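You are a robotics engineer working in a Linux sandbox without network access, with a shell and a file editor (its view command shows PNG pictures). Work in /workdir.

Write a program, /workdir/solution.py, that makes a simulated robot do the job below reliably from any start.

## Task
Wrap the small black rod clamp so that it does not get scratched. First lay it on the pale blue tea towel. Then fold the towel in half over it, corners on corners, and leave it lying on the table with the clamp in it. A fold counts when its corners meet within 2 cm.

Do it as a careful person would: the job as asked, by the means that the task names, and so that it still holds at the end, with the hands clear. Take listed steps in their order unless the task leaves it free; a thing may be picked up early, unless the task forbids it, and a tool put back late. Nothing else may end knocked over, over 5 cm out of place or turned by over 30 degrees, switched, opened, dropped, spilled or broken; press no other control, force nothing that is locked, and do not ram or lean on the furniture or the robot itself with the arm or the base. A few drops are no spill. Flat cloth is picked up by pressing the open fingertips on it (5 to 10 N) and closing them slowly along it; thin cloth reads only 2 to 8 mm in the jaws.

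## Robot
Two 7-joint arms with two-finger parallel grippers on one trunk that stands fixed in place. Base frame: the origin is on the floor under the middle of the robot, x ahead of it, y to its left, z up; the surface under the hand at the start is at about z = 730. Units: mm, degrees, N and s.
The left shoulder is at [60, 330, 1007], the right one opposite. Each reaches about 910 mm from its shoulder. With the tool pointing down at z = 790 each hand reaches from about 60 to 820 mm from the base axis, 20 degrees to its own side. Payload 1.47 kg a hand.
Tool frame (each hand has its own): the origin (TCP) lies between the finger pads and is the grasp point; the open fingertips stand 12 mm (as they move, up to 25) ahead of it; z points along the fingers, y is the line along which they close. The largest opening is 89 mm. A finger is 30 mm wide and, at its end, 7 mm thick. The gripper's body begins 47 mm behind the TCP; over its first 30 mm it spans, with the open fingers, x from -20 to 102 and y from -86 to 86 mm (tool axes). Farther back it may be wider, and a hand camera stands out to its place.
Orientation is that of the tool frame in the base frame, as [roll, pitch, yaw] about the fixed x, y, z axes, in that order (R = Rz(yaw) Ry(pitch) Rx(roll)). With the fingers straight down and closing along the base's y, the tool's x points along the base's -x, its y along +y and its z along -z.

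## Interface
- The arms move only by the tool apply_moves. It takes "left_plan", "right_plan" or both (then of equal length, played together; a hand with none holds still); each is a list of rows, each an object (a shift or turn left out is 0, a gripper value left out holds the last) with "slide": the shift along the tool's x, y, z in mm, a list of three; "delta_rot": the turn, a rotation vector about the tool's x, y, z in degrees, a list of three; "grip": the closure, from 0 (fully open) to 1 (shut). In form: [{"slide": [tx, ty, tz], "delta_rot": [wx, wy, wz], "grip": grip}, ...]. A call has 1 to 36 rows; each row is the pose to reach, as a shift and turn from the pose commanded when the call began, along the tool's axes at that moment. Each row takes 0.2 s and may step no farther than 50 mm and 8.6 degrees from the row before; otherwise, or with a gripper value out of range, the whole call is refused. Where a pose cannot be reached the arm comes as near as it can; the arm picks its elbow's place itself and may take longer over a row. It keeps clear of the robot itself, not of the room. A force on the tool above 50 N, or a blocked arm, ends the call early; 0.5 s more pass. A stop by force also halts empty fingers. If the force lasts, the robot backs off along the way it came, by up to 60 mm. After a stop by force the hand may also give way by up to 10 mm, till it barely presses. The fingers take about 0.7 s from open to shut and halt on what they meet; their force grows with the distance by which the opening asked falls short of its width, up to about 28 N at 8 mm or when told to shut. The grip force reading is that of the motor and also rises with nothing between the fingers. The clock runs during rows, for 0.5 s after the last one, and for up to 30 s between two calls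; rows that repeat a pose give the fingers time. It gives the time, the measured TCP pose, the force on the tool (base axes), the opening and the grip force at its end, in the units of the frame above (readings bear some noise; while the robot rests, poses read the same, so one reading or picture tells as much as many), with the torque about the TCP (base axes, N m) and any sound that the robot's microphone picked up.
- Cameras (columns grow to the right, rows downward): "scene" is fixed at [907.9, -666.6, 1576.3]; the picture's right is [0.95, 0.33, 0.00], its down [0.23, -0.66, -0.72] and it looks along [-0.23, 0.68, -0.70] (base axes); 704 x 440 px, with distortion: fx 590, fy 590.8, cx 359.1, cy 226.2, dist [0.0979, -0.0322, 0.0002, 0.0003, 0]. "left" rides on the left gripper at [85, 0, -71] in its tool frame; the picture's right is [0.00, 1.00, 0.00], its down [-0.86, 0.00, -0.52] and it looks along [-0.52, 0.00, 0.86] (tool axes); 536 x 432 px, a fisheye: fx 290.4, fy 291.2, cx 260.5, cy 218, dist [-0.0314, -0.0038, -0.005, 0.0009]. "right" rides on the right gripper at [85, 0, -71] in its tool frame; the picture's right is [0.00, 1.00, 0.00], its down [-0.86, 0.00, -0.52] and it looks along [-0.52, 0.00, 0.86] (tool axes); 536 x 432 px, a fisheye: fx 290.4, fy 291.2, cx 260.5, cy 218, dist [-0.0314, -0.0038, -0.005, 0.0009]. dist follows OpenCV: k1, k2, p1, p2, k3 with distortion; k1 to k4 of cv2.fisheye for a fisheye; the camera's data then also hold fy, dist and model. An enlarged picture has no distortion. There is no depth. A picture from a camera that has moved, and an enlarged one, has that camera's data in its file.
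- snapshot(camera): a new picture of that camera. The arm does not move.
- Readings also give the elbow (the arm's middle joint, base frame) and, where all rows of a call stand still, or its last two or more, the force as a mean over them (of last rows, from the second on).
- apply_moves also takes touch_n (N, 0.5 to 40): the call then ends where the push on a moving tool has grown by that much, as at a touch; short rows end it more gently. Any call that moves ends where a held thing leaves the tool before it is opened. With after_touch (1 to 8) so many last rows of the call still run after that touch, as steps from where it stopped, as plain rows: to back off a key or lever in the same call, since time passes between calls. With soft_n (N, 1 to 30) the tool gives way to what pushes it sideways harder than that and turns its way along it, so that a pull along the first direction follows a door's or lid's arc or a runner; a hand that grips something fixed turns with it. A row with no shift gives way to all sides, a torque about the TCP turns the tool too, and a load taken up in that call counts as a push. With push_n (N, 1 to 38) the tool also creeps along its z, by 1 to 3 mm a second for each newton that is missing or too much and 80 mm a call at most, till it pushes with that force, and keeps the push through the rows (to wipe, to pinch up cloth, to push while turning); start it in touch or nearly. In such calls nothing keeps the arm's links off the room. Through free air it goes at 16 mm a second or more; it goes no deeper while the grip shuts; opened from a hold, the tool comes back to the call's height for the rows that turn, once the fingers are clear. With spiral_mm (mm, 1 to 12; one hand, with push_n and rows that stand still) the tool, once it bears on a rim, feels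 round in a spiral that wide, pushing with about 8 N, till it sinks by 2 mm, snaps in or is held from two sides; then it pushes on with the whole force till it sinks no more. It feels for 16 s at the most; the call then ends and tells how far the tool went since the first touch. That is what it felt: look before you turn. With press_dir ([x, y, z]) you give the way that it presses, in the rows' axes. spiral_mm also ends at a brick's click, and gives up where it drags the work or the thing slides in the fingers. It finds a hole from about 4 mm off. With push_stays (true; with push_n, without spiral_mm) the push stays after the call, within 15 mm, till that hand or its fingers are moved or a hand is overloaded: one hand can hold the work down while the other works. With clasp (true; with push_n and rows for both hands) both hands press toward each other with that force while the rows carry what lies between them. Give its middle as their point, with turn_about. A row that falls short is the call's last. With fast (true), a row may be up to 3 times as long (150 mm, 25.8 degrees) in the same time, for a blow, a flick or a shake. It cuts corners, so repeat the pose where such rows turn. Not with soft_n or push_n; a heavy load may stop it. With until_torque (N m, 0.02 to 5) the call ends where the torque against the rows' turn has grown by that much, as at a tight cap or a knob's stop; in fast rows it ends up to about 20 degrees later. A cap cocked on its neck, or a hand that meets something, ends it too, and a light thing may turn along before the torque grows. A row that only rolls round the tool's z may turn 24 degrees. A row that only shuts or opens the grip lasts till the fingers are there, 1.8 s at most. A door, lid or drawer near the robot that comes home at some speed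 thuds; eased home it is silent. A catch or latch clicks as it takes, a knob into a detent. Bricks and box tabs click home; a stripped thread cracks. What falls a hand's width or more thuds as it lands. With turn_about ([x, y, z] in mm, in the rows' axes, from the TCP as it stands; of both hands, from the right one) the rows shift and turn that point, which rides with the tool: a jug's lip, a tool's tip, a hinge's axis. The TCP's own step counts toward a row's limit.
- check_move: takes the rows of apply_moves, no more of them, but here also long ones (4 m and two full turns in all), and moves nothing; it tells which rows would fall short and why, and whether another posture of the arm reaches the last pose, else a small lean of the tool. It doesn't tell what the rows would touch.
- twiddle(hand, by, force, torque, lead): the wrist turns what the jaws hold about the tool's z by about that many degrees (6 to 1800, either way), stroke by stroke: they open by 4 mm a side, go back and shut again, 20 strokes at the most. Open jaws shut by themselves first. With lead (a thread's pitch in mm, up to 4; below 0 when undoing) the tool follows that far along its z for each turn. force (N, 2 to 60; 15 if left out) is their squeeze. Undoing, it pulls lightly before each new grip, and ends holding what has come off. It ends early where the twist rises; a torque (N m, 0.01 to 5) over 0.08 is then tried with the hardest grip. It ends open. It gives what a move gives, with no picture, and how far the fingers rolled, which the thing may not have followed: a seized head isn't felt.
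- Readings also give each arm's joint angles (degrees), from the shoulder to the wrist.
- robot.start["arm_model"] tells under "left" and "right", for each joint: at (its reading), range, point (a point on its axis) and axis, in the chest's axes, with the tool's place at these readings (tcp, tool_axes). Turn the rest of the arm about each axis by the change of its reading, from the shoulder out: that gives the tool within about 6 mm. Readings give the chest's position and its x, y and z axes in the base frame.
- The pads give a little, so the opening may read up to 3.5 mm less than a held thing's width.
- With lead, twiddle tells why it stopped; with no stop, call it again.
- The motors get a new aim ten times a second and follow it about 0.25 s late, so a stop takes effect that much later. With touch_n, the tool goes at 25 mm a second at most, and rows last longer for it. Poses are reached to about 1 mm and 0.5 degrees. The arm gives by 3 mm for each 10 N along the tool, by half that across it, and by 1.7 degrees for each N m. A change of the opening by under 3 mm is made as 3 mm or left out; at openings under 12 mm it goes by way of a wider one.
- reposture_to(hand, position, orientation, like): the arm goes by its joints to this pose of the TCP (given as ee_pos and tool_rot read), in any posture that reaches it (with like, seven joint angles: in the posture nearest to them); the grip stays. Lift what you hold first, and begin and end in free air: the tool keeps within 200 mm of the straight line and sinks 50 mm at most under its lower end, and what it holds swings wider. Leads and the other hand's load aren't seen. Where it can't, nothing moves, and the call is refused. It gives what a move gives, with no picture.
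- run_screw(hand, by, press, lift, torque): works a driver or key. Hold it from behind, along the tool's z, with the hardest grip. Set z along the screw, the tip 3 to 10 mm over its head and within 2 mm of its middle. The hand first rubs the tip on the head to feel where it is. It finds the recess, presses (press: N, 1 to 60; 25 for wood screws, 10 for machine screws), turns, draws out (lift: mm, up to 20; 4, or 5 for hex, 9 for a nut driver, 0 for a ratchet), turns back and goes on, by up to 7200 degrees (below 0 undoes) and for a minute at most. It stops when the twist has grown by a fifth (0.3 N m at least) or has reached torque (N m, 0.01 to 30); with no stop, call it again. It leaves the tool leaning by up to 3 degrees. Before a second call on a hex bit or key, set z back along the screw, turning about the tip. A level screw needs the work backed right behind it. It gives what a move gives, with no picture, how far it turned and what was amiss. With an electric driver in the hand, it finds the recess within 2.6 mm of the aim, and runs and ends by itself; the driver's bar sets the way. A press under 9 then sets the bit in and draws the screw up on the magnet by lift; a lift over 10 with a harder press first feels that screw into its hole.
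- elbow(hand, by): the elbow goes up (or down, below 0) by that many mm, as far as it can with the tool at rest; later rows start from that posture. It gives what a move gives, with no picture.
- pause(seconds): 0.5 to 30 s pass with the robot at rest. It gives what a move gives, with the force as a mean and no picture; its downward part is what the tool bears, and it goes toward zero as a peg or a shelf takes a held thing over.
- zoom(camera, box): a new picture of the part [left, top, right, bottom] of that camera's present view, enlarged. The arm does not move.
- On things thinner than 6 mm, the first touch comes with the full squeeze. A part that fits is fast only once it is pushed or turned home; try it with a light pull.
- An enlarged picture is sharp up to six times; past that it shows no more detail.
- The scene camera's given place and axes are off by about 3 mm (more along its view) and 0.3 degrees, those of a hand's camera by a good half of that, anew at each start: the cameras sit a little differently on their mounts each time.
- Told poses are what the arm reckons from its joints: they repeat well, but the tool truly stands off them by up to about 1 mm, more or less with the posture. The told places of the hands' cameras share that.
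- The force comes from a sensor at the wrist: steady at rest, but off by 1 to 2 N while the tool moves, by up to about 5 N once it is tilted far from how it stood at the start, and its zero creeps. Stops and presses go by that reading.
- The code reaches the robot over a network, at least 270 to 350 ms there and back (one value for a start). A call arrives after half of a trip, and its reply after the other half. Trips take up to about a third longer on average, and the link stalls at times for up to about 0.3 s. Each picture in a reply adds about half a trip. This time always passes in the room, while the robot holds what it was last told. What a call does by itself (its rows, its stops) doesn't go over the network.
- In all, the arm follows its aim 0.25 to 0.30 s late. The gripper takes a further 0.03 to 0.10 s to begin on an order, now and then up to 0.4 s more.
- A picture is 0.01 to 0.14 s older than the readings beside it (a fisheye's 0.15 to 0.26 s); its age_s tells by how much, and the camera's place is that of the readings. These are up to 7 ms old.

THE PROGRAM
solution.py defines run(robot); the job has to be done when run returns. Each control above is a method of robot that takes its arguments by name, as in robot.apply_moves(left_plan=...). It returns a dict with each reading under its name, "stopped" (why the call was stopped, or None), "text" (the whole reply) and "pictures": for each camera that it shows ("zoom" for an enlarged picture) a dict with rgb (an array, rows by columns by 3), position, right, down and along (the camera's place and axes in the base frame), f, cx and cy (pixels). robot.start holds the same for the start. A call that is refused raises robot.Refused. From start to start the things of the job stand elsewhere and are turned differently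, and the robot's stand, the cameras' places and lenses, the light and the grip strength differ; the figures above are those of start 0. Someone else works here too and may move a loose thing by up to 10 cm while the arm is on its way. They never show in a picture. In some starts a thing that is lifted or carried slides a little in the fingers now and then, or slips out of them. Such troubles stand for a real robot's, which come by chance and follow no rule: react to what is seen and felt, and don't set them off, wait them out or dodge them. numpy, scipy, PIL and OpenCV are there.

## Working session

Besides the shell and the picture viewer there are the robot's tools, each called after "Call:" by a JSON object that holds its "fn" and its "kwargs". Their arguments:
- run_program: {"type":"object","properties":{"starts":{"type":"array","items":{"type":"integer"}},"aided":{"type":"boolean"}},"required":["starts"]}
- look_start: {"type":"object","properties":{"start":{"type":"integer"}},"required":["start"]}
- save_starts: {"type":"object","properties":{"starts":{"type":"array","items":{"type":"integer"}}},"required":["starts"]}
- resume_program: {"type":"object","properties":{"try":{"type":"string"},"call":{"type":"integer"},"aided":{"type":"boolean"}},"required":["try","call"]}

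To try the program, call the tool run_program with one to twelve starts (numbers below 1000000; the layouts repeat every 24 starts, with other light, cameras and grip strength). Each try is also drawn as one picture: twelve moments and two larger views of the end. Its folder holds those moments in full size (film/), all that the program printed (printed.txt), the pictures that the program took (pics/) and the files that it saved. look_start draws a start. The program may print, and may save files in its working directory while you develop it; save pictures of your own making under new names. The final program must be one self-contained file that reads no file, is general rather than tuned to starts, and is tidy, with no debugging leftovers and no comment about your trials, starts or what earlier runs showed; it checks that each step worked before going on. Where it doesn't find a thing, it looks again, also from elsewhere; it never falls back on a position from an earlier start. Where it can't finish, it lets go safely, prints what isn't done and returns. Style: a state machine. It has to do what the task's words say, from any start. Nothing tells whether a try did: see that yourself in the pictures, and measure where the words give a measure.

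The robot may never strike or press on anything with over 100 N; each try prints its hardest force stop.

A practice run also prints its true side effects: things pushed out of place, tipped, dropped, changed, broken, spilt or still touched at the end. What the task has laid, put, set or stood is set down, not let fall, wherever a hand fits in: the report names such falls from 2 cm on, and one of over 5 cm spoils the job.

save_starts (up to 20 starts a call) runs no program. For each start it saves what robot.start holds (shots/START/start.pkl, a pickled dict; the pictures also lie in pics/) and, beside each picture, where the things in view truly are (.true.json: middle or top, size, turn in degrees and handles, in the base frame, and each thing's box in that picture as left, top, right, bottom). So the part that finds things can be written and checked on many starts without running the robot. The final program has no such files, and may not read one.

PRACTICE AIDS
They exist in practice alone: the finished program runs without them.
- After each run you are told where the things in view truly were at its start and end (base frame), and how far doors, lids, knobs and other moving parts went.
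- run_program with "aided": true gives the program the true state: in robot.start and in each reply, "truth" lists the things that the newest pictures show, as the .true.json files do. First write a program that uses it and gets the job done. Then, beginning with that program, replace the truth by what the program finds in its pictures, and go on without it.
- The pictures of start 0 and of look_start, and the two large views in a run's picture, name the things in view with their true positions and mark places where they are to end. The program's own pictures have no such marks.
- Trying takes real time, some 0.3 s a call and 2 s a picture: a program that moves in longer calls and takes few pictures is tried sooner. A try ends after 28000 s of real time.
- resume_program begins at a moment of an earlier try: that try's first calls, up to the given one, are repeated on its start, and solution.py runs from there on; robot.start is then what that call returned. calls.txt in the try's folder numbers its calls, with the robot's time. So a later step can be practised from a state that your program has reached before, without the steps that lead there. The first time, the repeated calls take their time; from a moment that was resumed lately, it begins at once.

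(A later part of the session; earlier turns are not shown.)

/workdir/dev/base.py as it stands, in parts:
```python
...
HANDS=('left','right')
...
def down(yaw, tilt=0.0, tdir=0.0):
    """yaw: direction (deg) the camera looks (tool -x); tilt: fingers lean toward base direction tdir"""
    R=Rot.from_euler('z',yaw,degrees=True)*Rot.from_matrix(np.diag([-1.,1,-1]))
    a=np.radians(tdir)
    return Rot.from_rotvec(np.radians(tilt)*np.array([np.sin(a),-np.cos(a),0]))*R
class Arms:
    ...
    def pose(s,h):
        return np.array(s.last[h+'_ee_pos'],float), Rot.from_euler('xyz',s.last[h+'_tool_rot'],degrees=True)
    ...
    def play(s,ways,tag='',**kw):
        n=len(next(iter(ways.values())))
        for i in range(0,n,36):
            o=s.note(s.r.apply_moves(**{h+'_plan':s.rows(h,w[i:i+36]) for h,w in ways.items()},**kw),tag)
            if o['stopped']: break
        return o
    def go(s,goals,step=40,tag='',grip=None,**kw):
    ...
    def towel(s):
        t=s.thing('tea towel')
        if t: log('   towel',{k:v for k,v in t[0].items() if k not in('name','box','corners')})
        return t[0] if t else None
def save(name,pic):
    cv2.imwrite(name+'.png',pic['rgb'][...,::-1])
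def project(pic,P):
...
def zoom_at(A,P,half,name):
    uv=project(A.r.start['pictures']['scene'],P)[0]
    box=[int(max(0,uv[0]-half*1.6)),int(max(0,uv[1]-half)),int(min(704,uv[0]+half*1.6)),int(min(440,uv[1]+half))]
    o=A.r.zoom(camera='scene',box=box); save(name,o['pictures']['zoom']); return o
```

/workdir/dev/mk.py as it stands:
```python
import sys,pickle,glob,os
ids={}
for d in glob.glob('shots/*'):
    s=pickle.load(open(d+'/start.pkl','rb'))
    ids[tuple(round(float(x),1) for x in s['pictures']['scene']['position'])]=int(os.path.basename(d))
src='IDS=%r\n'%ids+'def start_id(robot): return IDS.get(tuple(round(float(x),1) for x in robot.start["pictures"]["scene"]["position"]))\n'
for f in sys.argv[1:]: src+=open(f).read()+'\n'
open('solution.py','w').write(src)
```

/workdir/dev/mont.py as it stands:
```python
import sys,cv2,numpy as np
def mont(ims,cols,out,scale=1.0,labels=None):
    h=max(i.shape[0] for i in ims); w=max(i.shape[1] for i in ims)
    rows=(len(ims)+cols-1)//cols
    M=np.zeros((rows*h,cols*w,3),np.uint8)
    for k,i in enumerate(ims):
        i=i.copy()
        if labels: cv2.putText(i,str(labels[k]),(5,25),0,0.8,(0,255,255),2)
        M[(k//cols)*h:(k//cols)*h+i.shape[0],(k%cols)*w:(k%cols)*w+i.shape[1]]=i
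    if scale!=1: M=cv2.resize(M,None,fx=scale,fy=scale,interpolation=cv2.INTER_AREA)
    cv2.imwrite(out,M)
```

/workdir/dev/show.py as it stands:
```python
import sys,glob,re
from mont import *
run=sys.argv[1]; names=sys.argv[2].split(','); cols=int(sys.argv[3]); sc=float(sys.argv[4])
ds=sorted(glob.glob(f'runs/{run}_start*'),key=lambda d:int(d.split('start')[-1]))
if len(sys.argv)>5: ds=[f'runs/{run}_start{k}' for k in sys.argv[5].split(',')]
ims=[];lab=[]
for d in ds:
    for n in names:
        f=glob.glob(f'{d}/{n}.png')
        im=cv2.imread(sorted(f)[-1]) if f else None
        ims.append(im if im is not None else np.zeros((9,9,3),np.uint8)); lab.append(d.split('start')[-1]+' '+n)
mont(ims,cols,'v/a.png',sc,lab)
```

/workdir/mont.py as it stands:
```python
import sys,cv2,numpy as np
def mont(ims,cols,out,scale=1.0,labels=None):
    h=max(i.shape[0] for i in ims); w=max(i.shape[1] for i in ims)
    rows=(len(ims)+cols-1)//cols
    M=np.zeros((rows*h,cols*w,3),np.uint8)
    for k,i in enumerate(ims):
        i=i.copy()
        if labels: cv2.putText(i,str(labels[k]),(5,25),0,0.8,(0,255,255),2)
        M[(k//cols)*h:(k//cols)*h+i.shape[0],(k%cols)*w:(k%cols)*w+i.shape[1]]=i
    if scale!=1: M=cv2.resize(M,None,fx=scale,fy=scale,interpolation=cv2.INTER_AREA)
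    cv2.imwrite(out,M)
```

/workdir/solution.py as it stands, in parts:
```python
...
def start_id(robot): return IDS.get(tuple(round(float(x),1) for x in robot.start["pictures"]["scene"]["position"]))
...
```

View /workdir/v/a.png

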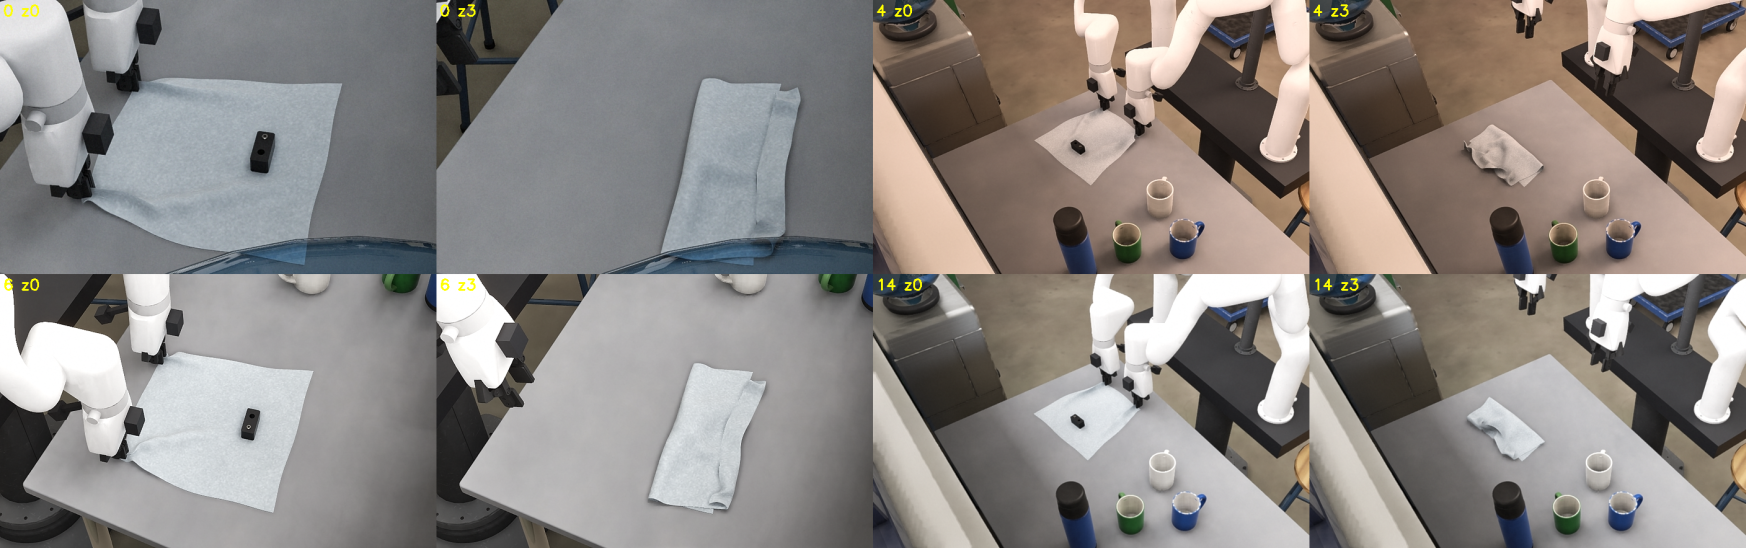

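```bash
cd /workdir; grep -h top_z runs/006_start*/log.txt | awk '{print $7}' | tr '\n' ' '; cat >> dev/base.py <<'E'
def ortho(pic,c,u,half,res=1.0,z=731):
    v=np.array([-u[1],u[0],0]); g=np.arange(-half,half,res)
    P=np.array([c[0],c[1],z])-g[:,None,None]*u-g[None,:,None]*v
    uv=project(pic,P.reshape(-1,3)).reshape(len(g),len(g),2).astype(np.float32)
    return cv2.remap(pic['rgb'],uv[...,0],uv[...,1],cv2.INTER_CUBIC)
def ints(a): return np.round(a).astype(int).tolist()
E
cat > dev/e4.py <<'E'
DEF=dict(p0=0,p1=0,iu=-5,iv=24,W=40,fix=1,relz=10,over=-10,tilt=0,arc=70,push=7,ten=2.5,rev=0)
VAR={2:dict(rev=1),26:dict(rev=1,iu=-9),4:dict(),
     6:dict(p0=45,p1=90,iu=12,iv=12,W=32,fix=0),30:dict(p0=45,p1=135,iu=12,iv=12,W=32,fix=0),
     18:dict(p0=45,p1=45,iu=10,iv=10,W=36,fix=0),
     20:dict(p0=-45,p1=-90,iu=12,iv=12,W=50,fix=1),21:dict(p0=20,p1=60,iu=0,iv=18,W=38,fix=1),28:dict(p0=-45,p1=-45,iu=18,iv=18,W=40,fix=1)}
def run(robot):
    A=Arms(robot)
    V=dict(DEF,**VAR[start_id(robot)]); print('variant',VAR[start_id(robot)])
    def look(tag):
        o=robot.snapshot(camera='scene'); A.truth=o['truth']; t=A.towel(); return np.array(t['own_corners'])
    def close_up(tag):
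        for h in HANDS: save(tag+'_'+h,robot.zoom(camera=h,box=[130,130,390,340])['pictures']['zoom'])
    C=np.array(A.towel()['own_corners'])
    c=C.mean(0)
    N={'left':C[1],'right':C[2]}; F={'left':C[0],'right':C[3]}
    u=(F['left']+F['right']-N['left']-N['right']); u/=np.linalg.norm(u); v=np.array([-u[1],u[0],0]); yaw=np.degrees(np.arctan2(u[1],u[0]))
    B=np.stack([u,v,[0,0,1]])
    sg={'left':-1,'right':1}
    W=V['W']
    G={h:N[h]+u*V['iu']+v*sg[h]*V['iv'] for h in HANDS}
    Y=lambda h,p:yaw+sg[h]*p
    g0=1-W/89
    A.go({h:(G[h]+[0,-sg[h]*60,220],down(yaw)) for h in HANDS},grip=g0,tag='above')
    if V['p0']>0:
        for k in (1,2,3):
            A.go({h:(G[h]+[0,-sg[h]*60,220],down(Y(h,(V['p0']-360)*k/3))) for h in HANDS},tag='wind')
    R={h:down(Y(h,V['p0'])) for h in HANDS}
    A.go({h:(G[h]+[0,0,100],R[h]) for h in HANDS},tag='above')
    A.go({h:(G[h]+[0,0,28],R[h]) for h in HANDS},tag='near')
    A.play({h:[(*A.pose(h),None)]*8 for h in HANDS},push_n=V['push'],tag='press')
    n=int(W/4)
    inw={h:R[h].apply([0,1,0])*sg[h] for h in HANDS}
    A.play({h:[(A.pose(h)[0]+V['fix']*inw[h]*W/2*s,A.pose(h)[1],g0+(1-g0)*s) for s in list(np.linspace(0,1,n+1)[1:])+[1,1]] for h in HANDS},push_n=V['push'],tag='close')
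    K=look('z0'); print('pinched',[A.last[h+'_grip_width'] for h in HANDS],'moved',ints((K-C)@B.T))
    close_up('c0')
    o=A.go({h:(A.pose(h)[0]+u*15+[0,0,50],R[h]) for h in HANDS},step=10,tag='lift')
    if min(A.last[h+'_grip_width'] for h in HANDS)<0.3: print('lost',[A.last[h+'_grip_width'] for h in HANDS]); return
    pm=V['p0']+np.clip(V['p1']-V['p0'],-45,45)
    A.go({h:(A.pose(h)[0]+u*15+[0,0,20],down(Y(h,pm))) for h in HANDS},step=10,tag='turn')
    for k in range(10):
        ten=(np.array(A.last['right_force'])-A.last['left_force'])@v/2
        if ten>V['ten']*0.7: break
        A.go({h:(A.pose(h)[0]-v*sg[h]*2,A.pose(h)[1]) for h in HANDS},tag='spread')
    P0={h:A.pose(h)[0] for h in HANDS}
    span=np.linalg.norm(P0['left']-P0['right'])
    print('lifted',[A.last[h+'_grip_width'] for h in HANDS],'tension',round(ten,1),'span',round(span),k)
    K=look('z1'); close_up('c1')
    F={'left':K[0],'right':K[3]}; mid=(F['left']+F['right'])/2
    w=(F['left']-F['right']); w/=np.linalg.norm(w)
    E={h:mid-w*sg[h]*span/2+u*V['over'] for h in HANDS}
    ways={h:[] for h in HANDS}
    for s in np.linspace(0,1,25)[1:]:
        for h in HANDS:
            p=P0[h]+(E[h]-P0[h])*s; p[2]=P0[h][2]*(1-s)+(731+25+V['relz'])*s+V['arc']*np.sin(np.pi*s)
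            ways[h].append((p,down(Y(h,pm+(V['p1']-pm)*s),V['tilt']*s*s,yaw),None))
    o=A.play(ways,'carry')
    K=look('z2'); close_up('c2'); print('carried',[A.last[h+'_grip_width'] for h in HANDS],o['stopped'],ints(np.array([K[1]-K[0],K[2]-K[3]])@B.T))
    Pr={h:A.pose(h)[0] for h in HANDS}
    if V['rev']:
        A.play({h:[(*A.pose(h),None)]*8 for h in HANDS},push_n=4,tag='press')
        A.play({h:[(A.pose(h)[0]-inw[h]*W/2*s,A.pose(h)[1],1+(g0-1)*s) for s in list(np.linspace(0,1,n+1)[1:])+[1,1]] for h in HANDS},push_n=4,tag='spread')
    else: A.play({h:[(*A.pose(h),g) for g in np.linspace(0.9,0.6,4)] for h in HANDS},'open')
    A.go({h:(A.pose(h)[0]+[-10,0,150],A.pose(h)[1]) for h in HANDS},step=15,tag='up')
    A.go({'left':(np.array([450,350,1000]),A.pose('left')[1]),'right':(c+[90,0,270],A.pose('right')[1])},step=45,tag='away')
    pic=robot.zoom(camera='right',box=[70,0,450,300])['pictures']['zoom']
    pickle.dump(pic,open('end.pkl','wb'))
    K=look('z3')
    cv2.imwrite('end.png',ortho(pic,c+u*70,u,180,0.6)[120:480,:,::-1])
    print('RESULT',ints(np.array([K[1]-K[0],K[2]-K[3]])@B.T),'bottom moved',ints((K-C)[[0,3]]@B.T),'rel hand',ints(np.array([K[1]-Pr['left'],K[2]-Pr['right']])@B.T))
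E
python3 dev/mk.py dev/base.py dev/e4.py
```

```text
733.0, 749.0, 802.0, 764.0, 761.0, 733.0, 733.0, 749.0, 803.0, 766.0, 769.0, 733.0, 740.0, 734.0, 734.0, 734.0, 733.0, 733.0, 751.0, 803.0, 775.0, 766.0, 733.0, 748.0, 798.0, 760.0, 759.0, 733.0, 749.0, 805.0, 767.0, 770.0, 
```

Call:
{"fn": "run_program", "kwargs": {"starts": [2,26,4,6,30,18,20,21,28], "aided": true}}

```text
start 2: the program ran to its end; ended at 41 s after 26 calls; force stops 0; side effects: none; picture: runs/007_start2/film.png
truly, at the start (base frame, mm): rod clamp middle [347.0, 319.0, 742.0], turned 28.0 degrees; tea towel middle [549.0, -51.0, 731.0], its own corners [[678.0, 129.0, 731.0], [380.0, 79.0, 731.0], [425.0, -222.0, 731.0], [723.0, -171.0, 731.0]], 100% lying open; tea table top top [665.0, 300.0, 730.0], turned -90.0 degrees; mug middle [470.0, 369.0, 777.0], turned -140.0 degrees; mug middle [650.0, 439.0, 777.0], turned -100.0 degrees; mug middle [500.0, 539.0, 777.0], turned 180.0 degrees
truly, at the end (base frame, mm): rod clamp middle [347.0, 319.0, 742.0], turned 28.0 degrees; tea towel middle [655.0, -38.0, 735.0], its own corners [[681.0, 123.0, 731.0], [667.0, 113.0, 736.0], [692.0, -174.0, 760.0], [716.0, -178.0, 731.0]], 47% lying open; tea table top top [665.0, 300.0, 730.0], turned -90.0 degrees; mug middle [470.0, 369.0, 777.0], turned -140.0 degrees; mug middle [500.0, 539.0, 777.0], turned 180.0 degrees; mug middle [650.0, 439.0, 777.0], turned -100.0 degrees; flask cup middle [850.0, 400.0, 962.0], turned -90.0 degrees; vacuum flask middle [850.0, 400.0, 856.0], turned -90.0 degrees
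truly, parts that move: water cooler cold paddle turns from 0 (shut) to 22 (open) degrees: -0 at the start, -0 to -0 on the way, -0 at the end
variant {'rev': 1}
pinched [2.0, 2.8] moved [[-5, -8, 0], [1, -40, -1], [-5, 29, 0], [-28, -7, 0]]
lifted [2.0, 2.8] tension 2.2 span 226 3
carried [2.0, 2.4] None [[-12, -27, 9], [-25, 17, 3]]
RESULT [[-15, -8, 5], [-23, 8, 29]] bottom moved [[2, -6, 0], [-8, -6, 0]] rel hand [[5, 33, -31], [1, -29, -6]]

start 26: the program ran to its end; ended at 48 s after 33 calls; force stops 0; side effects: none; picture: runs/007_start26/film.png
truly, at the start (base frame, mm): rod clamp middle [347.0, 319.0, 742.0], turned 28.0 degrees; tea towel middle [549.0, -51.0, 731.0], its own corners [[678.0, 129.0, 731.0], [380.0, 79.0, 731.0], [425.0, -222.0, 731.0], [723.0, -171.0, 731.0]], 100% lying open; tea table top top [665.0, 300.0, 730.0], turned -90.0 degrees; mug middle [470.0, 369.0, 777.0], turned -140.0 degrees; mug middle [650.0, 439.0, 777.0], turned -100.0 degrees; mug middle [500.0, 539.0, 777.0], turned 180.0 degrees; flask cup middle [850.0, 400.0, 962.0], turned -90.0 degrees; vacuum flask middle [850.0, 400.0, 856.0], turned -90.0 degrees
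truly, at the end (base frame, mm): rod clamp middle [347.0, 319.0, 742.0], turned 28.0 degrees; tea towel middle [633.0, 11.0, 734.0], its own corners [[789.0, 104.0, 731.0], [723.0, 129.0, 733.0], [471.0, 15.0, 732.0], [666.0, -173.0, 731.0]], 67% lying open; tea table top top [665.0, 300.0, 730.0], turned -90.0 degrees; mug middle [470.0, 369.0, 777.0], turned -140.0 degrees; mug middle [500.0, 539.0, 777.0], turned 180.0 degrees; mug middle [650.0, 439.0, 777.0], turned -100.0 degrees; flask cup middle [850.0, 400.0, 962.0], turned -90.0 degrees; vacuum flask middle [850.0, 400.0, 856.0], turned -90.0 degrees
truly, parts that move: water cooler cold paddle turns from 0 (shut) to 22 (open) degrees: -0 at the start, -0 to -0 on the way, -0 at the end
variant {'rev': 1, 'iu': -9}
pinched [1.5, 1.2] moved [[-6, 0, 0], [1, -39, -1], [2, 41, -1], [-12, -1, 0]]
lifted [1.5, 0.3] tension -0.0 span 256 9
carried [1.5, 0.3] None [[-84, 36, 8], [-163, 218, 0]]
RESULT [[-61, 36, 2], [-161, 218, 1]] bottom moved [[105, -43, 0], [-57, 8, 0]] rel hand [[48, 19, -33], [-187, 203, -35]]

start 4: the program ran to its end; ended at 39 s after 26 calls; force stops 0; side effects: none; picture: runs/007_start4/film.png
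truly, at the start (base frame, mm): rod clamp middle [352.0, 212.0, 742.0], turned 81.0 degrees; tea towel middle [549.0, -101.0, 731.0], its own corners [[678.0, 79.0, 731.0], [380.0, 29.0, 731.0], [425.0, -272.0, 731.0], [723.0, -221.0, 731.0]], 100% lying open; tea table top top [665.0, 250.0, 730.0], turned -90.0 degrees; mug middle [525.0, 280.0, 777.0], turned -140.0 degrees; mug middle [556.0, 450.0, 777.0], turned 180.0 degrees; mug middle [706.0, 350.0, 777.0], turned -100.0 degrees; flask cup middle [850.0, 350.0, 962.0], turned -90.0 degrees; vacuum flask middle [850.0, 350.0, 856.0], turned -90.0 degrees
truly, at the end (base frame, mm): rod clamp middle [352.0, 212.0, 742.0], turned 81.0 degrees; tea towel middle [651.0, -85.0, 734.0], its own corners [[710.0, 72.0, 731.0], [672.0, 61.0, 737.0], [699.0, -233.0, 756.0], [704.0, -230.0, 731.0]], 48% lying open; tea table top top [665.0, 250.0, 730.0], turned -90.0 degrees; mug middle [525.0, 280.0, 777.0], turned -140.0 degrees; mug middle [556.0, 450.0, 777.0], turned 180.0 degrees; mug middle [706.0, 350.0, 777.0], turned -100.0 degrees; flask cup middle [850.0, 350.0, 962.0], turned -90.0 degrees; kettle switch middle [674.0, 632.0, 768.0], turned to 0.0 degrees (shut 0.0, open 14.0); vacuum flask middle [850.0, 350.0, 856.0], turned -90.0 degrees
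truly, parts that move: kettle switch turns from 0 (shut) to 14 (open) degrees: 0 at the start, 0 to 0 on the way, 0 at the end
variant {}
pinched [2.1, 1.2] moved [[-6, -2, 0], [0, -40, -1], [2, 39, -1], [-16, -2, 0]]
lifted [2.1, 1.2] tension 1.8 span 231 4
carried [2.1, 0.0] stopped in row 24 (right hand): the held thing left the tool; the commanded pose is now the measured one [[-31, -19, 6], [-9, 6, 11]]
RESULT [[-39, -4, 6], [-5, -2, 25]] bottom moved [[30, -12, 0], [-20, -6, 0]] rel hand [[8, 21, -28], [-3, -41, -10]]

start 6: the program ran to its end; ended at 27 s after 12 calls; force stops 0; side effects: tea towel is still touched; picture: runs/007_start6/film.png
truly, at the start (base frame, mm): rod clamp middle [436.0, 205.0, 742.0], turned 155.0 degrees; tea towel middle [549.0, -1.0, 731.0], its own corners [[678.0, 179.0, 731.0], [380.0, 129.0, 731.0], [425.0, -172.0, 731.0], [723.0, -121.0, 731.0]], 100% lying open; tea table top top [665.0, 350.0, 730.0], turned -90.0 degrees; mug middle [569.0, 380.0, 777.0], turned -140.0 degrees; mug middle [599.0, 550.0, 777.0], turned 180.0 degrees; mug middle [749.0, 450.0, 777.0], turned -100.0 degrees; flask cup middle [850.0, 450.0, 962.0], turned -90.0 degrees; vacuum flask middle [850.0, 450.0, 856.0], turned -90.0 degrees
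truly, at the end (base frame, mm): rod clamp middle [436.0, 205.0, 742.0], turned 155.0 degrees; tea towel middle [546.0, -4.0, 736.0], its own corners [[666.0, 180.0, 731.0], [374.0, 102.0, 731.0], [441.0, -169.0, 788.0], [714.0, -120.0, 731.0]], 95% lying open; tea table top top [665.0, 350.0, 730.0], turned -90.0 degrees; mug middle [569.0, 380.0, 777.0], turned -140.0 degrees
variant {'p0': 45, 'p1': 90, 'iu': 12, 'iv': 12, 'W': 32, 'fix': 0}
pinched [0.0, 2.0] moved [[-8, 3, 0], [-3, -10, 0], [3, 1, 10], [-10, 3, 0]]
lost [0.0, 2.0]

start 30: the program ran to its end; ended at 32 s after 12 calls; force stops 0; side effects: tea towel is still touched; picture: runs/007_start30/film.png
truly, at the start (base frame, mm): rod clamp middle [436.0, 205.0, 742.0], turned 155.0 degrees; tea towel middle [549.0, -1.0, 731.0], its own corners [[678.0, 179.0, 731.0], [380.0, 129.0, 731.0], [425.0, -172.0, 731.0], [723.0, -121.0, 731.0]], 100% lying open; tea table top top [665.0, 350.0, 730.0], turned -90.0 degrees; mug middle [569.0, 380.0, 777.0], turned -140.0 degrees
truly, at the end (base frame, mm): rod clamp middle [436.0, 205.0, 742.0], turned 155.0 degrees; tea towel middle [545.0, -5.0, 734.0], its own corners [[665.0, 181.0, 731.0], [371.0, 107.0, 731.0], [445.0, -165.0, 793.0], [715.0, -119.0, 731.0]], 98% lying open; tea table top top [665.0, 350.0, 730.0], turned -90.0 degrees; mug middle [569.0, 380.0, 777.0], turned -140.0 degrees
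variant {'p0': 45, 'p1': 135, 'iu': 12, 'iv': 12, 'W': 32, 'fix': 0}
pinched [0.0, 2.3] moved [[-8, 3, 0], [-1, -4, -1], [8, 6, 15], [-10, 3, 0]]
lost [0.0, 2.0]

start 18: the program ran to its end; ended at 32 s after 12 calls; force stops 0; side effects: tea towel is still touched; picture: runs/007_start18/film.png
truly, at the start (base frame, mm): rod clamp middle [361.0, 236.0, 742.0], turned -93.0 degrees; tea towel middle [549.0, -51.0, 731.0], its own corners [[678.0, 129.0, 731.0], [380.0, 79.0, 731.0], [425.0, -222.0, 731.0], [723.0, -171.0, 731.0]], 100% lying open; tea table top top [665.0, 300.0, 730.0], turned -90.0 degrees; flask cup middle [850.0, 400.0, 962.0], turned -90.0 degrees; mug middle [470.0, 431.0, 777.0], turned -140.0 degrees; vacuum flask middle [850.0, 400.0, 856.0], turned -90.0 degrees; mug middle [650.0, 501.0, 777.0], turned -100.0 degrees; mug middle [500.0, 601.0, 777.0], turned 180.0 degrees
truly, at the end (base frame, mm): rod clamp middle [361.0, 236.0, 742.0], turned -93.0 degrees; tea towel middle [546.0, -54.0, 736.0], its own corners [[666.0, 130.0, 731.0], [373.0, 52.0, 731.0], [442.0, -219.0, 789.0], [713.0, -170.0, 731.0]], 95% lying open; tea table top top [665.0, 300.0, 730.0], turned -90.0 degrees; mug middle [470.0, 431.0, 777.0], turned -140.0 degrees
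variant {'p0': 45, 'p1': 45, 'iu': 10, 'iv': 10, 'W': 36, 'fix': 0}
pinched [0.0, 2.7] moved [[-8, 3, 0], [-2, -9, -1], [4, 2, 11], [-11, 3, 0]]
lost [0.0, 2.3]

start 20: the program ran to its end; ended at 36 s after 22 calls; force stops 0; side effects: none; picture: runs/007_start20/film.png
truly, at the start (base frame, mm): rod clamp middle [308.0, 137.0, 742.0], turned 114.0 degrees; tea towel middle [549.0, -101.0, 731.0], its own corners [[678.0, 79.0, 731.0], [380.0, 29.0, 731.0], [425.0, -272.0, 731.0], [723.0, -221.0, 731.0]], 100% lying open; tea table top top [665.0, 250.0, 730.0], turned -90.0 degrees; mug middle [470.0, 250.0, 777.0], turned -140.0 degrees; mug middle [650.0, 320.0, 777.0], turned -100.0 degrees; mug middle [500.0, 421.0, 777.0], turned 180.0 degrees; flask cup middle [850.0, 350.0, 962.0], turned -90.0 degrees; vacuum flask middle [850.0, 350.0, 856.0], turned -90.0 degrees
truly, at the end (base frame, mm): rod clamp middle [308.0, 137.0, 742.0], turned 114.0 degrees; tea towel middle [651.0, -87.0, 734.0], its own corners [[693.0, 74.0, 731.0], [642.0, 52.0, 734.0], [680.0, -207.0, 765.0], [719.0, -225.0, 731.0]], 42% lying open; tea table top top [665.0, 250.0, 730.0], turned -90.0 degrees; mug middle [470.0, 250.0, 777.0], turned -140.0 degrees; mug middle [500.0, 421.0, 777.0], turned 180.0 degrees; mug middle [650.0, 320.0, 777.0], turned -100.0 degrees; flask cup middle [850.0, 350.0, 962.0], turned -90.0 degrees; kettle switch middle [674.0, 632.0, 768.0], turned to 0.0 degrees (shut 0.0, open 14.0); vacuum flask middle [850.0, 350.0, 856.0], turned -90.0 degrees
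truly, parts that move: kettle switch turns from 0 (shut) to 14 (open) degrees: 0 at the start, 0 to 0 on the way, 0 at the end
variant {'p0': -45, 'p1': -90, 'iu': 12, 'iv': 12, 'W': 50, 'fix': 1}
pinched [2.4, 2.0] moved [[-2, -1, 0], [29, -30, 2], [30, 29, 0], [-3, -1, 0]]
lifted [2.4, 2.0] tension 3.3 span 243 0
carried [2.4, 2.0] None [[-26, -29, 12], [-13, 33, 9]]
RESULT [[-54, -13, 3], [-35, 24, 34]] bottom moved [[14, -7, 0], [-5, -3, 0]] rel hand [[-29, 9, -33], [-24, -8, 0]]

start 21: the program ran to its end; ended at 25 s after 12 calls; force stops 0; side effects: none; picture: runs/007_start21/film.png
truly, at the start (base frame, mm): rod clamp middle [680.0, 387.0, 742.0], turned 13.0 degrees; tea towel middle [549.0, -51.0, 731.0], its own corners [[678.0, 129.0, 731.0], [380.0, 79.0, 731.0], [425.0, -222.0, 731.0], [723.0, -171.0, 731.0]], 100% lying open; tea table top top [665.0, 300.0, 730.0], turned -90.0 degrees; mug middle [500.0, 589.0, 777.0], turned 180.0 degrees; mug middle [470.0, 418.0, 777.0], turned -140.0 degrees; mug middle [650.0, 489.0, 777.0], turned -100.0 degrees; kettle switch middle [674.0, 682.0, 768.0], turned to 0.0 degrees (shut 0.0, open 14.0)
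truly, at the end (base frame, mm): rod clamp middle [680.0, 387.0, 742.0], turned 13.0 degrees; tea towel middle [548.0, -51.0, 731.0], its own corners [[679.0, 128.0, 731.0], [380.0, 79.0, 731.0], [422.0, -217.0, 731.0], [720.0, -173.0, 731.0]], 100% lying open; tea table top top [665.0, 300.0, 730.0], turned -90.0 degrees; mug middle [470.0, 418.0, 777.0], turned -140.0 degrees
truly, parts that move: kettle switch turns from 0 (shut) to 14 (open) degrees: 0 at the start, 0 to 0 on the way, 0 at the end
variant {'p0': 20, 'p1': 60, 'iu': 0, 'iv': 18, 'W': 38, 'fix': 1}
pinched [0.0, 0.0] moved [[1, -1, 0], [0, 0, 0], [0, 6, 0], [-4, -1, 0]]
lost [0.0, 0.0]

start 28: the program ran to its end; ended at 46 s after 32 calls; force stops 0; side effects: none; picture: runs/007_start28/film.png
truly, at the start (base frame, mm): rod clamp middle [352.0, 212.0, 742.0], turned 81.0 degrees; tea towel middle [549.0, -101.0, 731.0], its own corners [[678.0, 79.0, 731.0], [380.0, 29.0, 731.0], [425.0, -271.0, 731.0], [723.0, -221.0, 731.0]], 100% lying open; tea table top top [665.0, 250.0, 730.0], turned -90.0 degrees; mug middle [525.0, 280.0, 777.0], turned -140.0 degrees; mug middle [556.0, 450.0, 777.0], turned 180.0 degrees; mug middle [706.0, 350.0, 777.0], turned -100.0 degrees
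truly, at the end (base frame, mm): rod clamp middle [352.0, 212.0, 742.0], turned 81.0 degrees; tea towel middle [639.0, -23.0, 733.0], its own corners [[847.0, 9.0, 731.0], [703.0, 57.0, 756.0], [463.0, -68.0, 747.0], [643.0, -217.0, 731.0]], 80% lying open; tea table top top [665.0, 250.0, 730.0], turned -90.0 degrees; mug middle [525.0, 280.0, 777.0], turned -140.0 degrees; mug middle [556.0, 450.0, 777.0], turned 180.0 degrees; mug middle [706.0, 350.0, 777.0], turned -100.0 degrees; flask cup middle [850.0, 350.0, 962.0], turned -90.0 degrees; kettle switch middle [673.0, 633.0, 768.0], turned to 0.0 degrees (shut 0.0, open 14.0); vacuum flask middle [850.0, 350.0, 856.0], turned -90.0 degrees
truly, parts that move: water cooler cold paddle turns from 0 (shut) to 22 (open) degrees: -0 at the start, -0 to -0 on the way, -0 at the end; kettle switch turns from 0 (shut) to 14 (open) degrees: 0 at the start, 0 to 0 on the way, 0 at the end
variant {'p0': -45, 'p1': -45, 'iu': 18, 'iv': 18, 'W': 40, 'fix': 1}
pinched [2.5, 0.4] moved [[-4, 0, 0], [28, -29, -1], [29, 29, -1], [-6, -1, 0]]
lifted [2.5, 0.4] tension 0.1 span 278 9
carried [2.5, 0.4] None [[-152, 87, 4], [-152, 176, 18]]
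RESULT [[-134, 71, 25], [-153, 177, 16]] bottom moved [[155, -97, 0], [-78, 17, 0]] rel hand [[12, -9, -12], [-200, 181, -20]]
```

```bash
cd /workdir; python3 dev/show.py 007 c0_left,c0_right,c1_left,c1_right,c2_left,c2_right 6 0.5 2,4,20,18; cp v/a.png v/b.png; python3 dev/show.py 007 end 3 0.9 2,4,20
```

```text
(no output)
```

View /workdir/v/b.png

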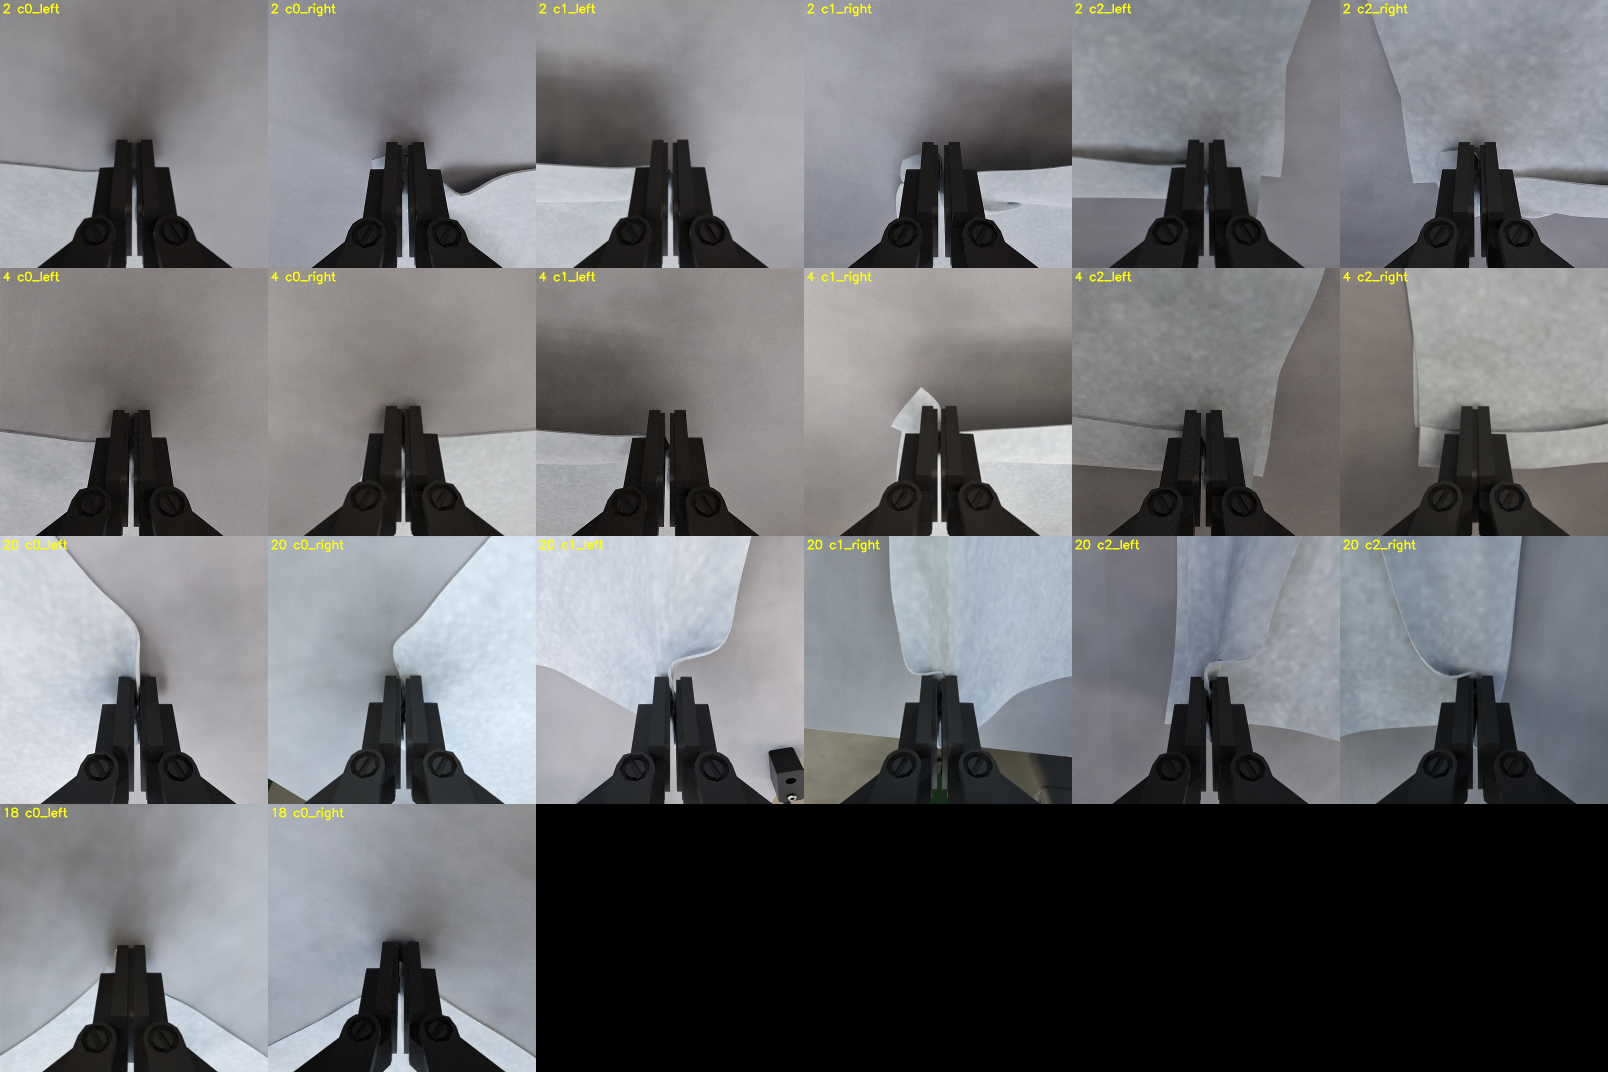

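View /workdir/v/a.png

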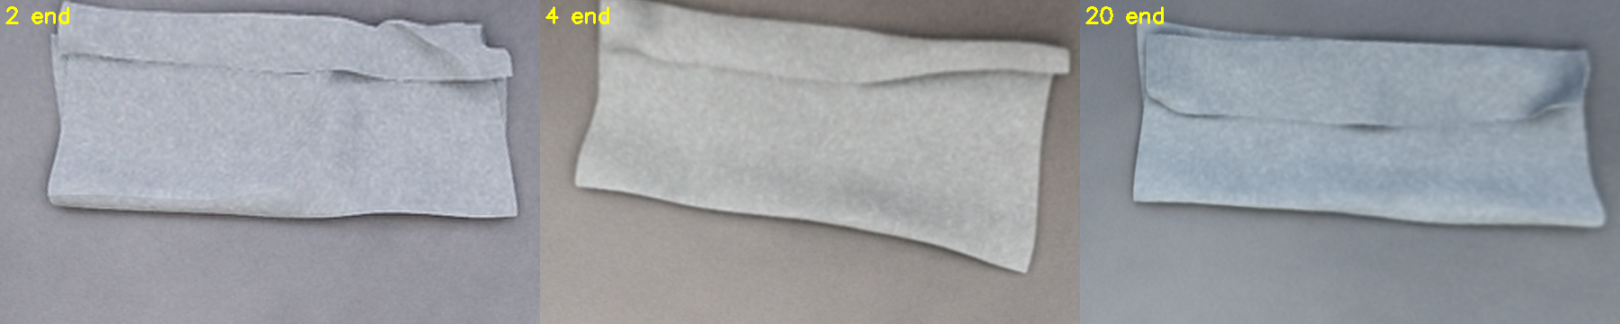

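```bash
cd /workdir; cat > dev/e5.py <<'E'
DEF=dict(t0=35,t1=0,iu=7,d=6,W=48,relz=15,over=0,arc=60,push=7,ten=2.0,drag=0,og=0.55)
VAR={2:dict(),26:dict(relz=30),4:dict(t1=-15,drag=60),28:dict(t1=-25,drag=100),6:dict(t0=42,t1=-15,drag=70,relz=25),18:dict(t1=-15,drag=70,ten=0)}
def run(robot):
    A=Arms(robot)
    V=dict(DEF,**VAR[start_id(robot)]); print('variant',VAR[start_id(robot)])
    def look(tag):
        o=robot.snapshot(camera='scene'); A.truth=o['truth']; t=A.towel(); return np.array(t['own_corners'])
    def side(tag):
        p=(A.pose('left')[0]+A.pose('right')[0])/2
        o=zoom_at(A,p+[0,0,20],55 if np.linalg.norm(p-robot.start['pictures']['scene']['position'])>1400 else 85,tag); A.truth=o['truth']; return np.array(A.towel()['own_corners'])
    C=np.array(A.towel()['own_corners'])
    c=C.mean(0)
    N={'left':C[1],'right':C[2]}; F={'left':C[0],'right':C[3]}
    u=(F['left']+F['right']-N['left']-N['right']); u/=np.linalg.norm(u); v=np.array([-u[1],u[0],0]); yaw=np.degrees(np.arctan2(u[1],u[0]))
    B=np.stack([u,v,[0,0,1]])
    sg={'left':-1,'right':1}
    W=V['W']; TIP=np.array([15,0,24.])
    def at(p,t): R=down(yaw,t,yaw); return (np.array(p)-R.apply(TIP),R)
    def tip(h): p,R=A.pose(h); return p+R.apply(TIP)
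    G={h:N[h]+u*V['iu']+v*sg[h]*(V['d']+W/2) for h in HANDS}
    g0=1-W/89; t0=V['t0']
    A.go({h:at(G[h]+[0,0,120],t0) for h in HANDS},grip=g0,tag='above')
    A.go({h:at(G[h]+[0,0,5],t0) for h in HANDS},tag='near')
    pd=[float(x) for x in A.pose('left')[1].inv().apply([0,0,-1])]
    A.play({h:[(*A.pose(h),None)]*8 for h in HANDS},push_n=V['push'],press_dir=pd,tag='press')
    print('contact',ints([(tip(h)-N[h])@B.T for h in HANDS]),[A.last[h+'_wrist_torque'] for h in HANDS])
    n=int(W/4)
    A.play({h:[(A.pose(h)[0]+v*sg[h]*W/2*s,A.pose(h)[1],g0+(1-g0)*s) for s in list(np.linspace(0,1,n+1)[1:])+[1,1]] for h in HANDS},push_n=V['push'],press_dir=pd,tag='close')
    K=side('z0'); print('pinched',[A.last[h+'_grip_width'] for h in HANDS],'moved',ints((K-C)@B.T))
    o=A.go({h:at(tip(h)+u*(10 if not V['drag'] else 0)+[0,0,45],t0) for h in HANDS},step=10,tag='lift')
    if min(A.last[h+'_grip_width'] for h in HANDS)<0.3: print('lost',[A.last[h+'_grip_width'] for h in HANDS]); return
    for k in range(8):
        ten=(np.array(A.last['right_force'])-A.last['left_force'])@v/2
        if ten>V['ten']*0.7-0.5*(V['ten']==0): break
        A.go({h:(A.pose(h)[0]-v*sg[h]*2,A.pose(h)[1]) for h in HANDS},tag='spread')
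    if V['drag']: A.go({h:at(tip(h)-u*V['drag'],t0-15) for h in HANDS},step=12,tag='drag'); t0-=15
    P0={h:tip(h) for h in HANDS}
    span=np.linalg.norm(P0['left']-P0['right'])
    print('lifted',[A.last[h+'_grip_width'] for h in HANDS],'tension',round(ten,1),'span',round(span),k)
    K=side('z1')
    F={'left':K[0],'right':K[3]}; mid=(F['left']+F['right'])/2
    w=(F['left']-F['right']); w/=np.linalg.norm(w)
    E={h:mid-w*sg[h]*span/2+u*(V['over']-20) for h in HANDS}
    ways={h:[] for h in HANDS}
    for s in np.linspace(0,1,25)[1:]:
        for h in HANDS:
            p=P0[h]+(E[h]-P0[h])*s; p[2]=P0[h][2]*(1-s)+(731+V['relz'])*s+V['arc']*np.sin(np.pi*s)
            ways[h].append((*at(p,t0+(V['t1']-t0)*min(1,s*1.5)),None))
    o=A.play(ways,'carry')
    K=side('z2'); print('carried',[A.last[h+'_grip_width'] for h in HANDS],o['stopped'],ints(np.array([K[1]-K[0],K[2]-K[3]])@B.T),'short',ints([np.linalg.norm(A.pose(h)[0]-ways[h][-1][0]) for h in HANDS]))
    Pr={h:tip(h) for h in HANDS}
    A.play({h:[(*A.pose(h),g) for g in np.linspace(0.9,V['og'],4)] for h in HANDS},'open')
    A.go({h:(A.pose(h)[0]+[0,0,80],A.pose(h)[1]) for h in HANDS},step=15,tag='up')
    c2=c-u*V['drag']
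    A.go({'left':(np.array([450,350,1000]),down(0)),'right':(c2+[90,0,270],down(0))},step=45,tag='away')
    pic=robot.zoom(camera='right',box=[70,0,450,300])['pictures']['zoom']
    pickle.dump(pic,open('end.pkl','wb'))
    K=look('z3')
    cv2.imwrite('end.png',ortho(pic,c2+u*70,u,180,0.6)[100:480,:,::-1])
    print('RESULT',ints(np.array([K[1]-K[0],K[2]-K[3]])@B.T),'bottom moved',ints(np.array([K[0]-F['left'],K[3]-F['right']])@B.T),'rel hand',ints(np.array([K[1]-Pr['left'],K[2]-Pr['right']])@B.T))
E
python3 dev/mk.py dev/base.py dev/e5.py
```

```text
(no output)
```

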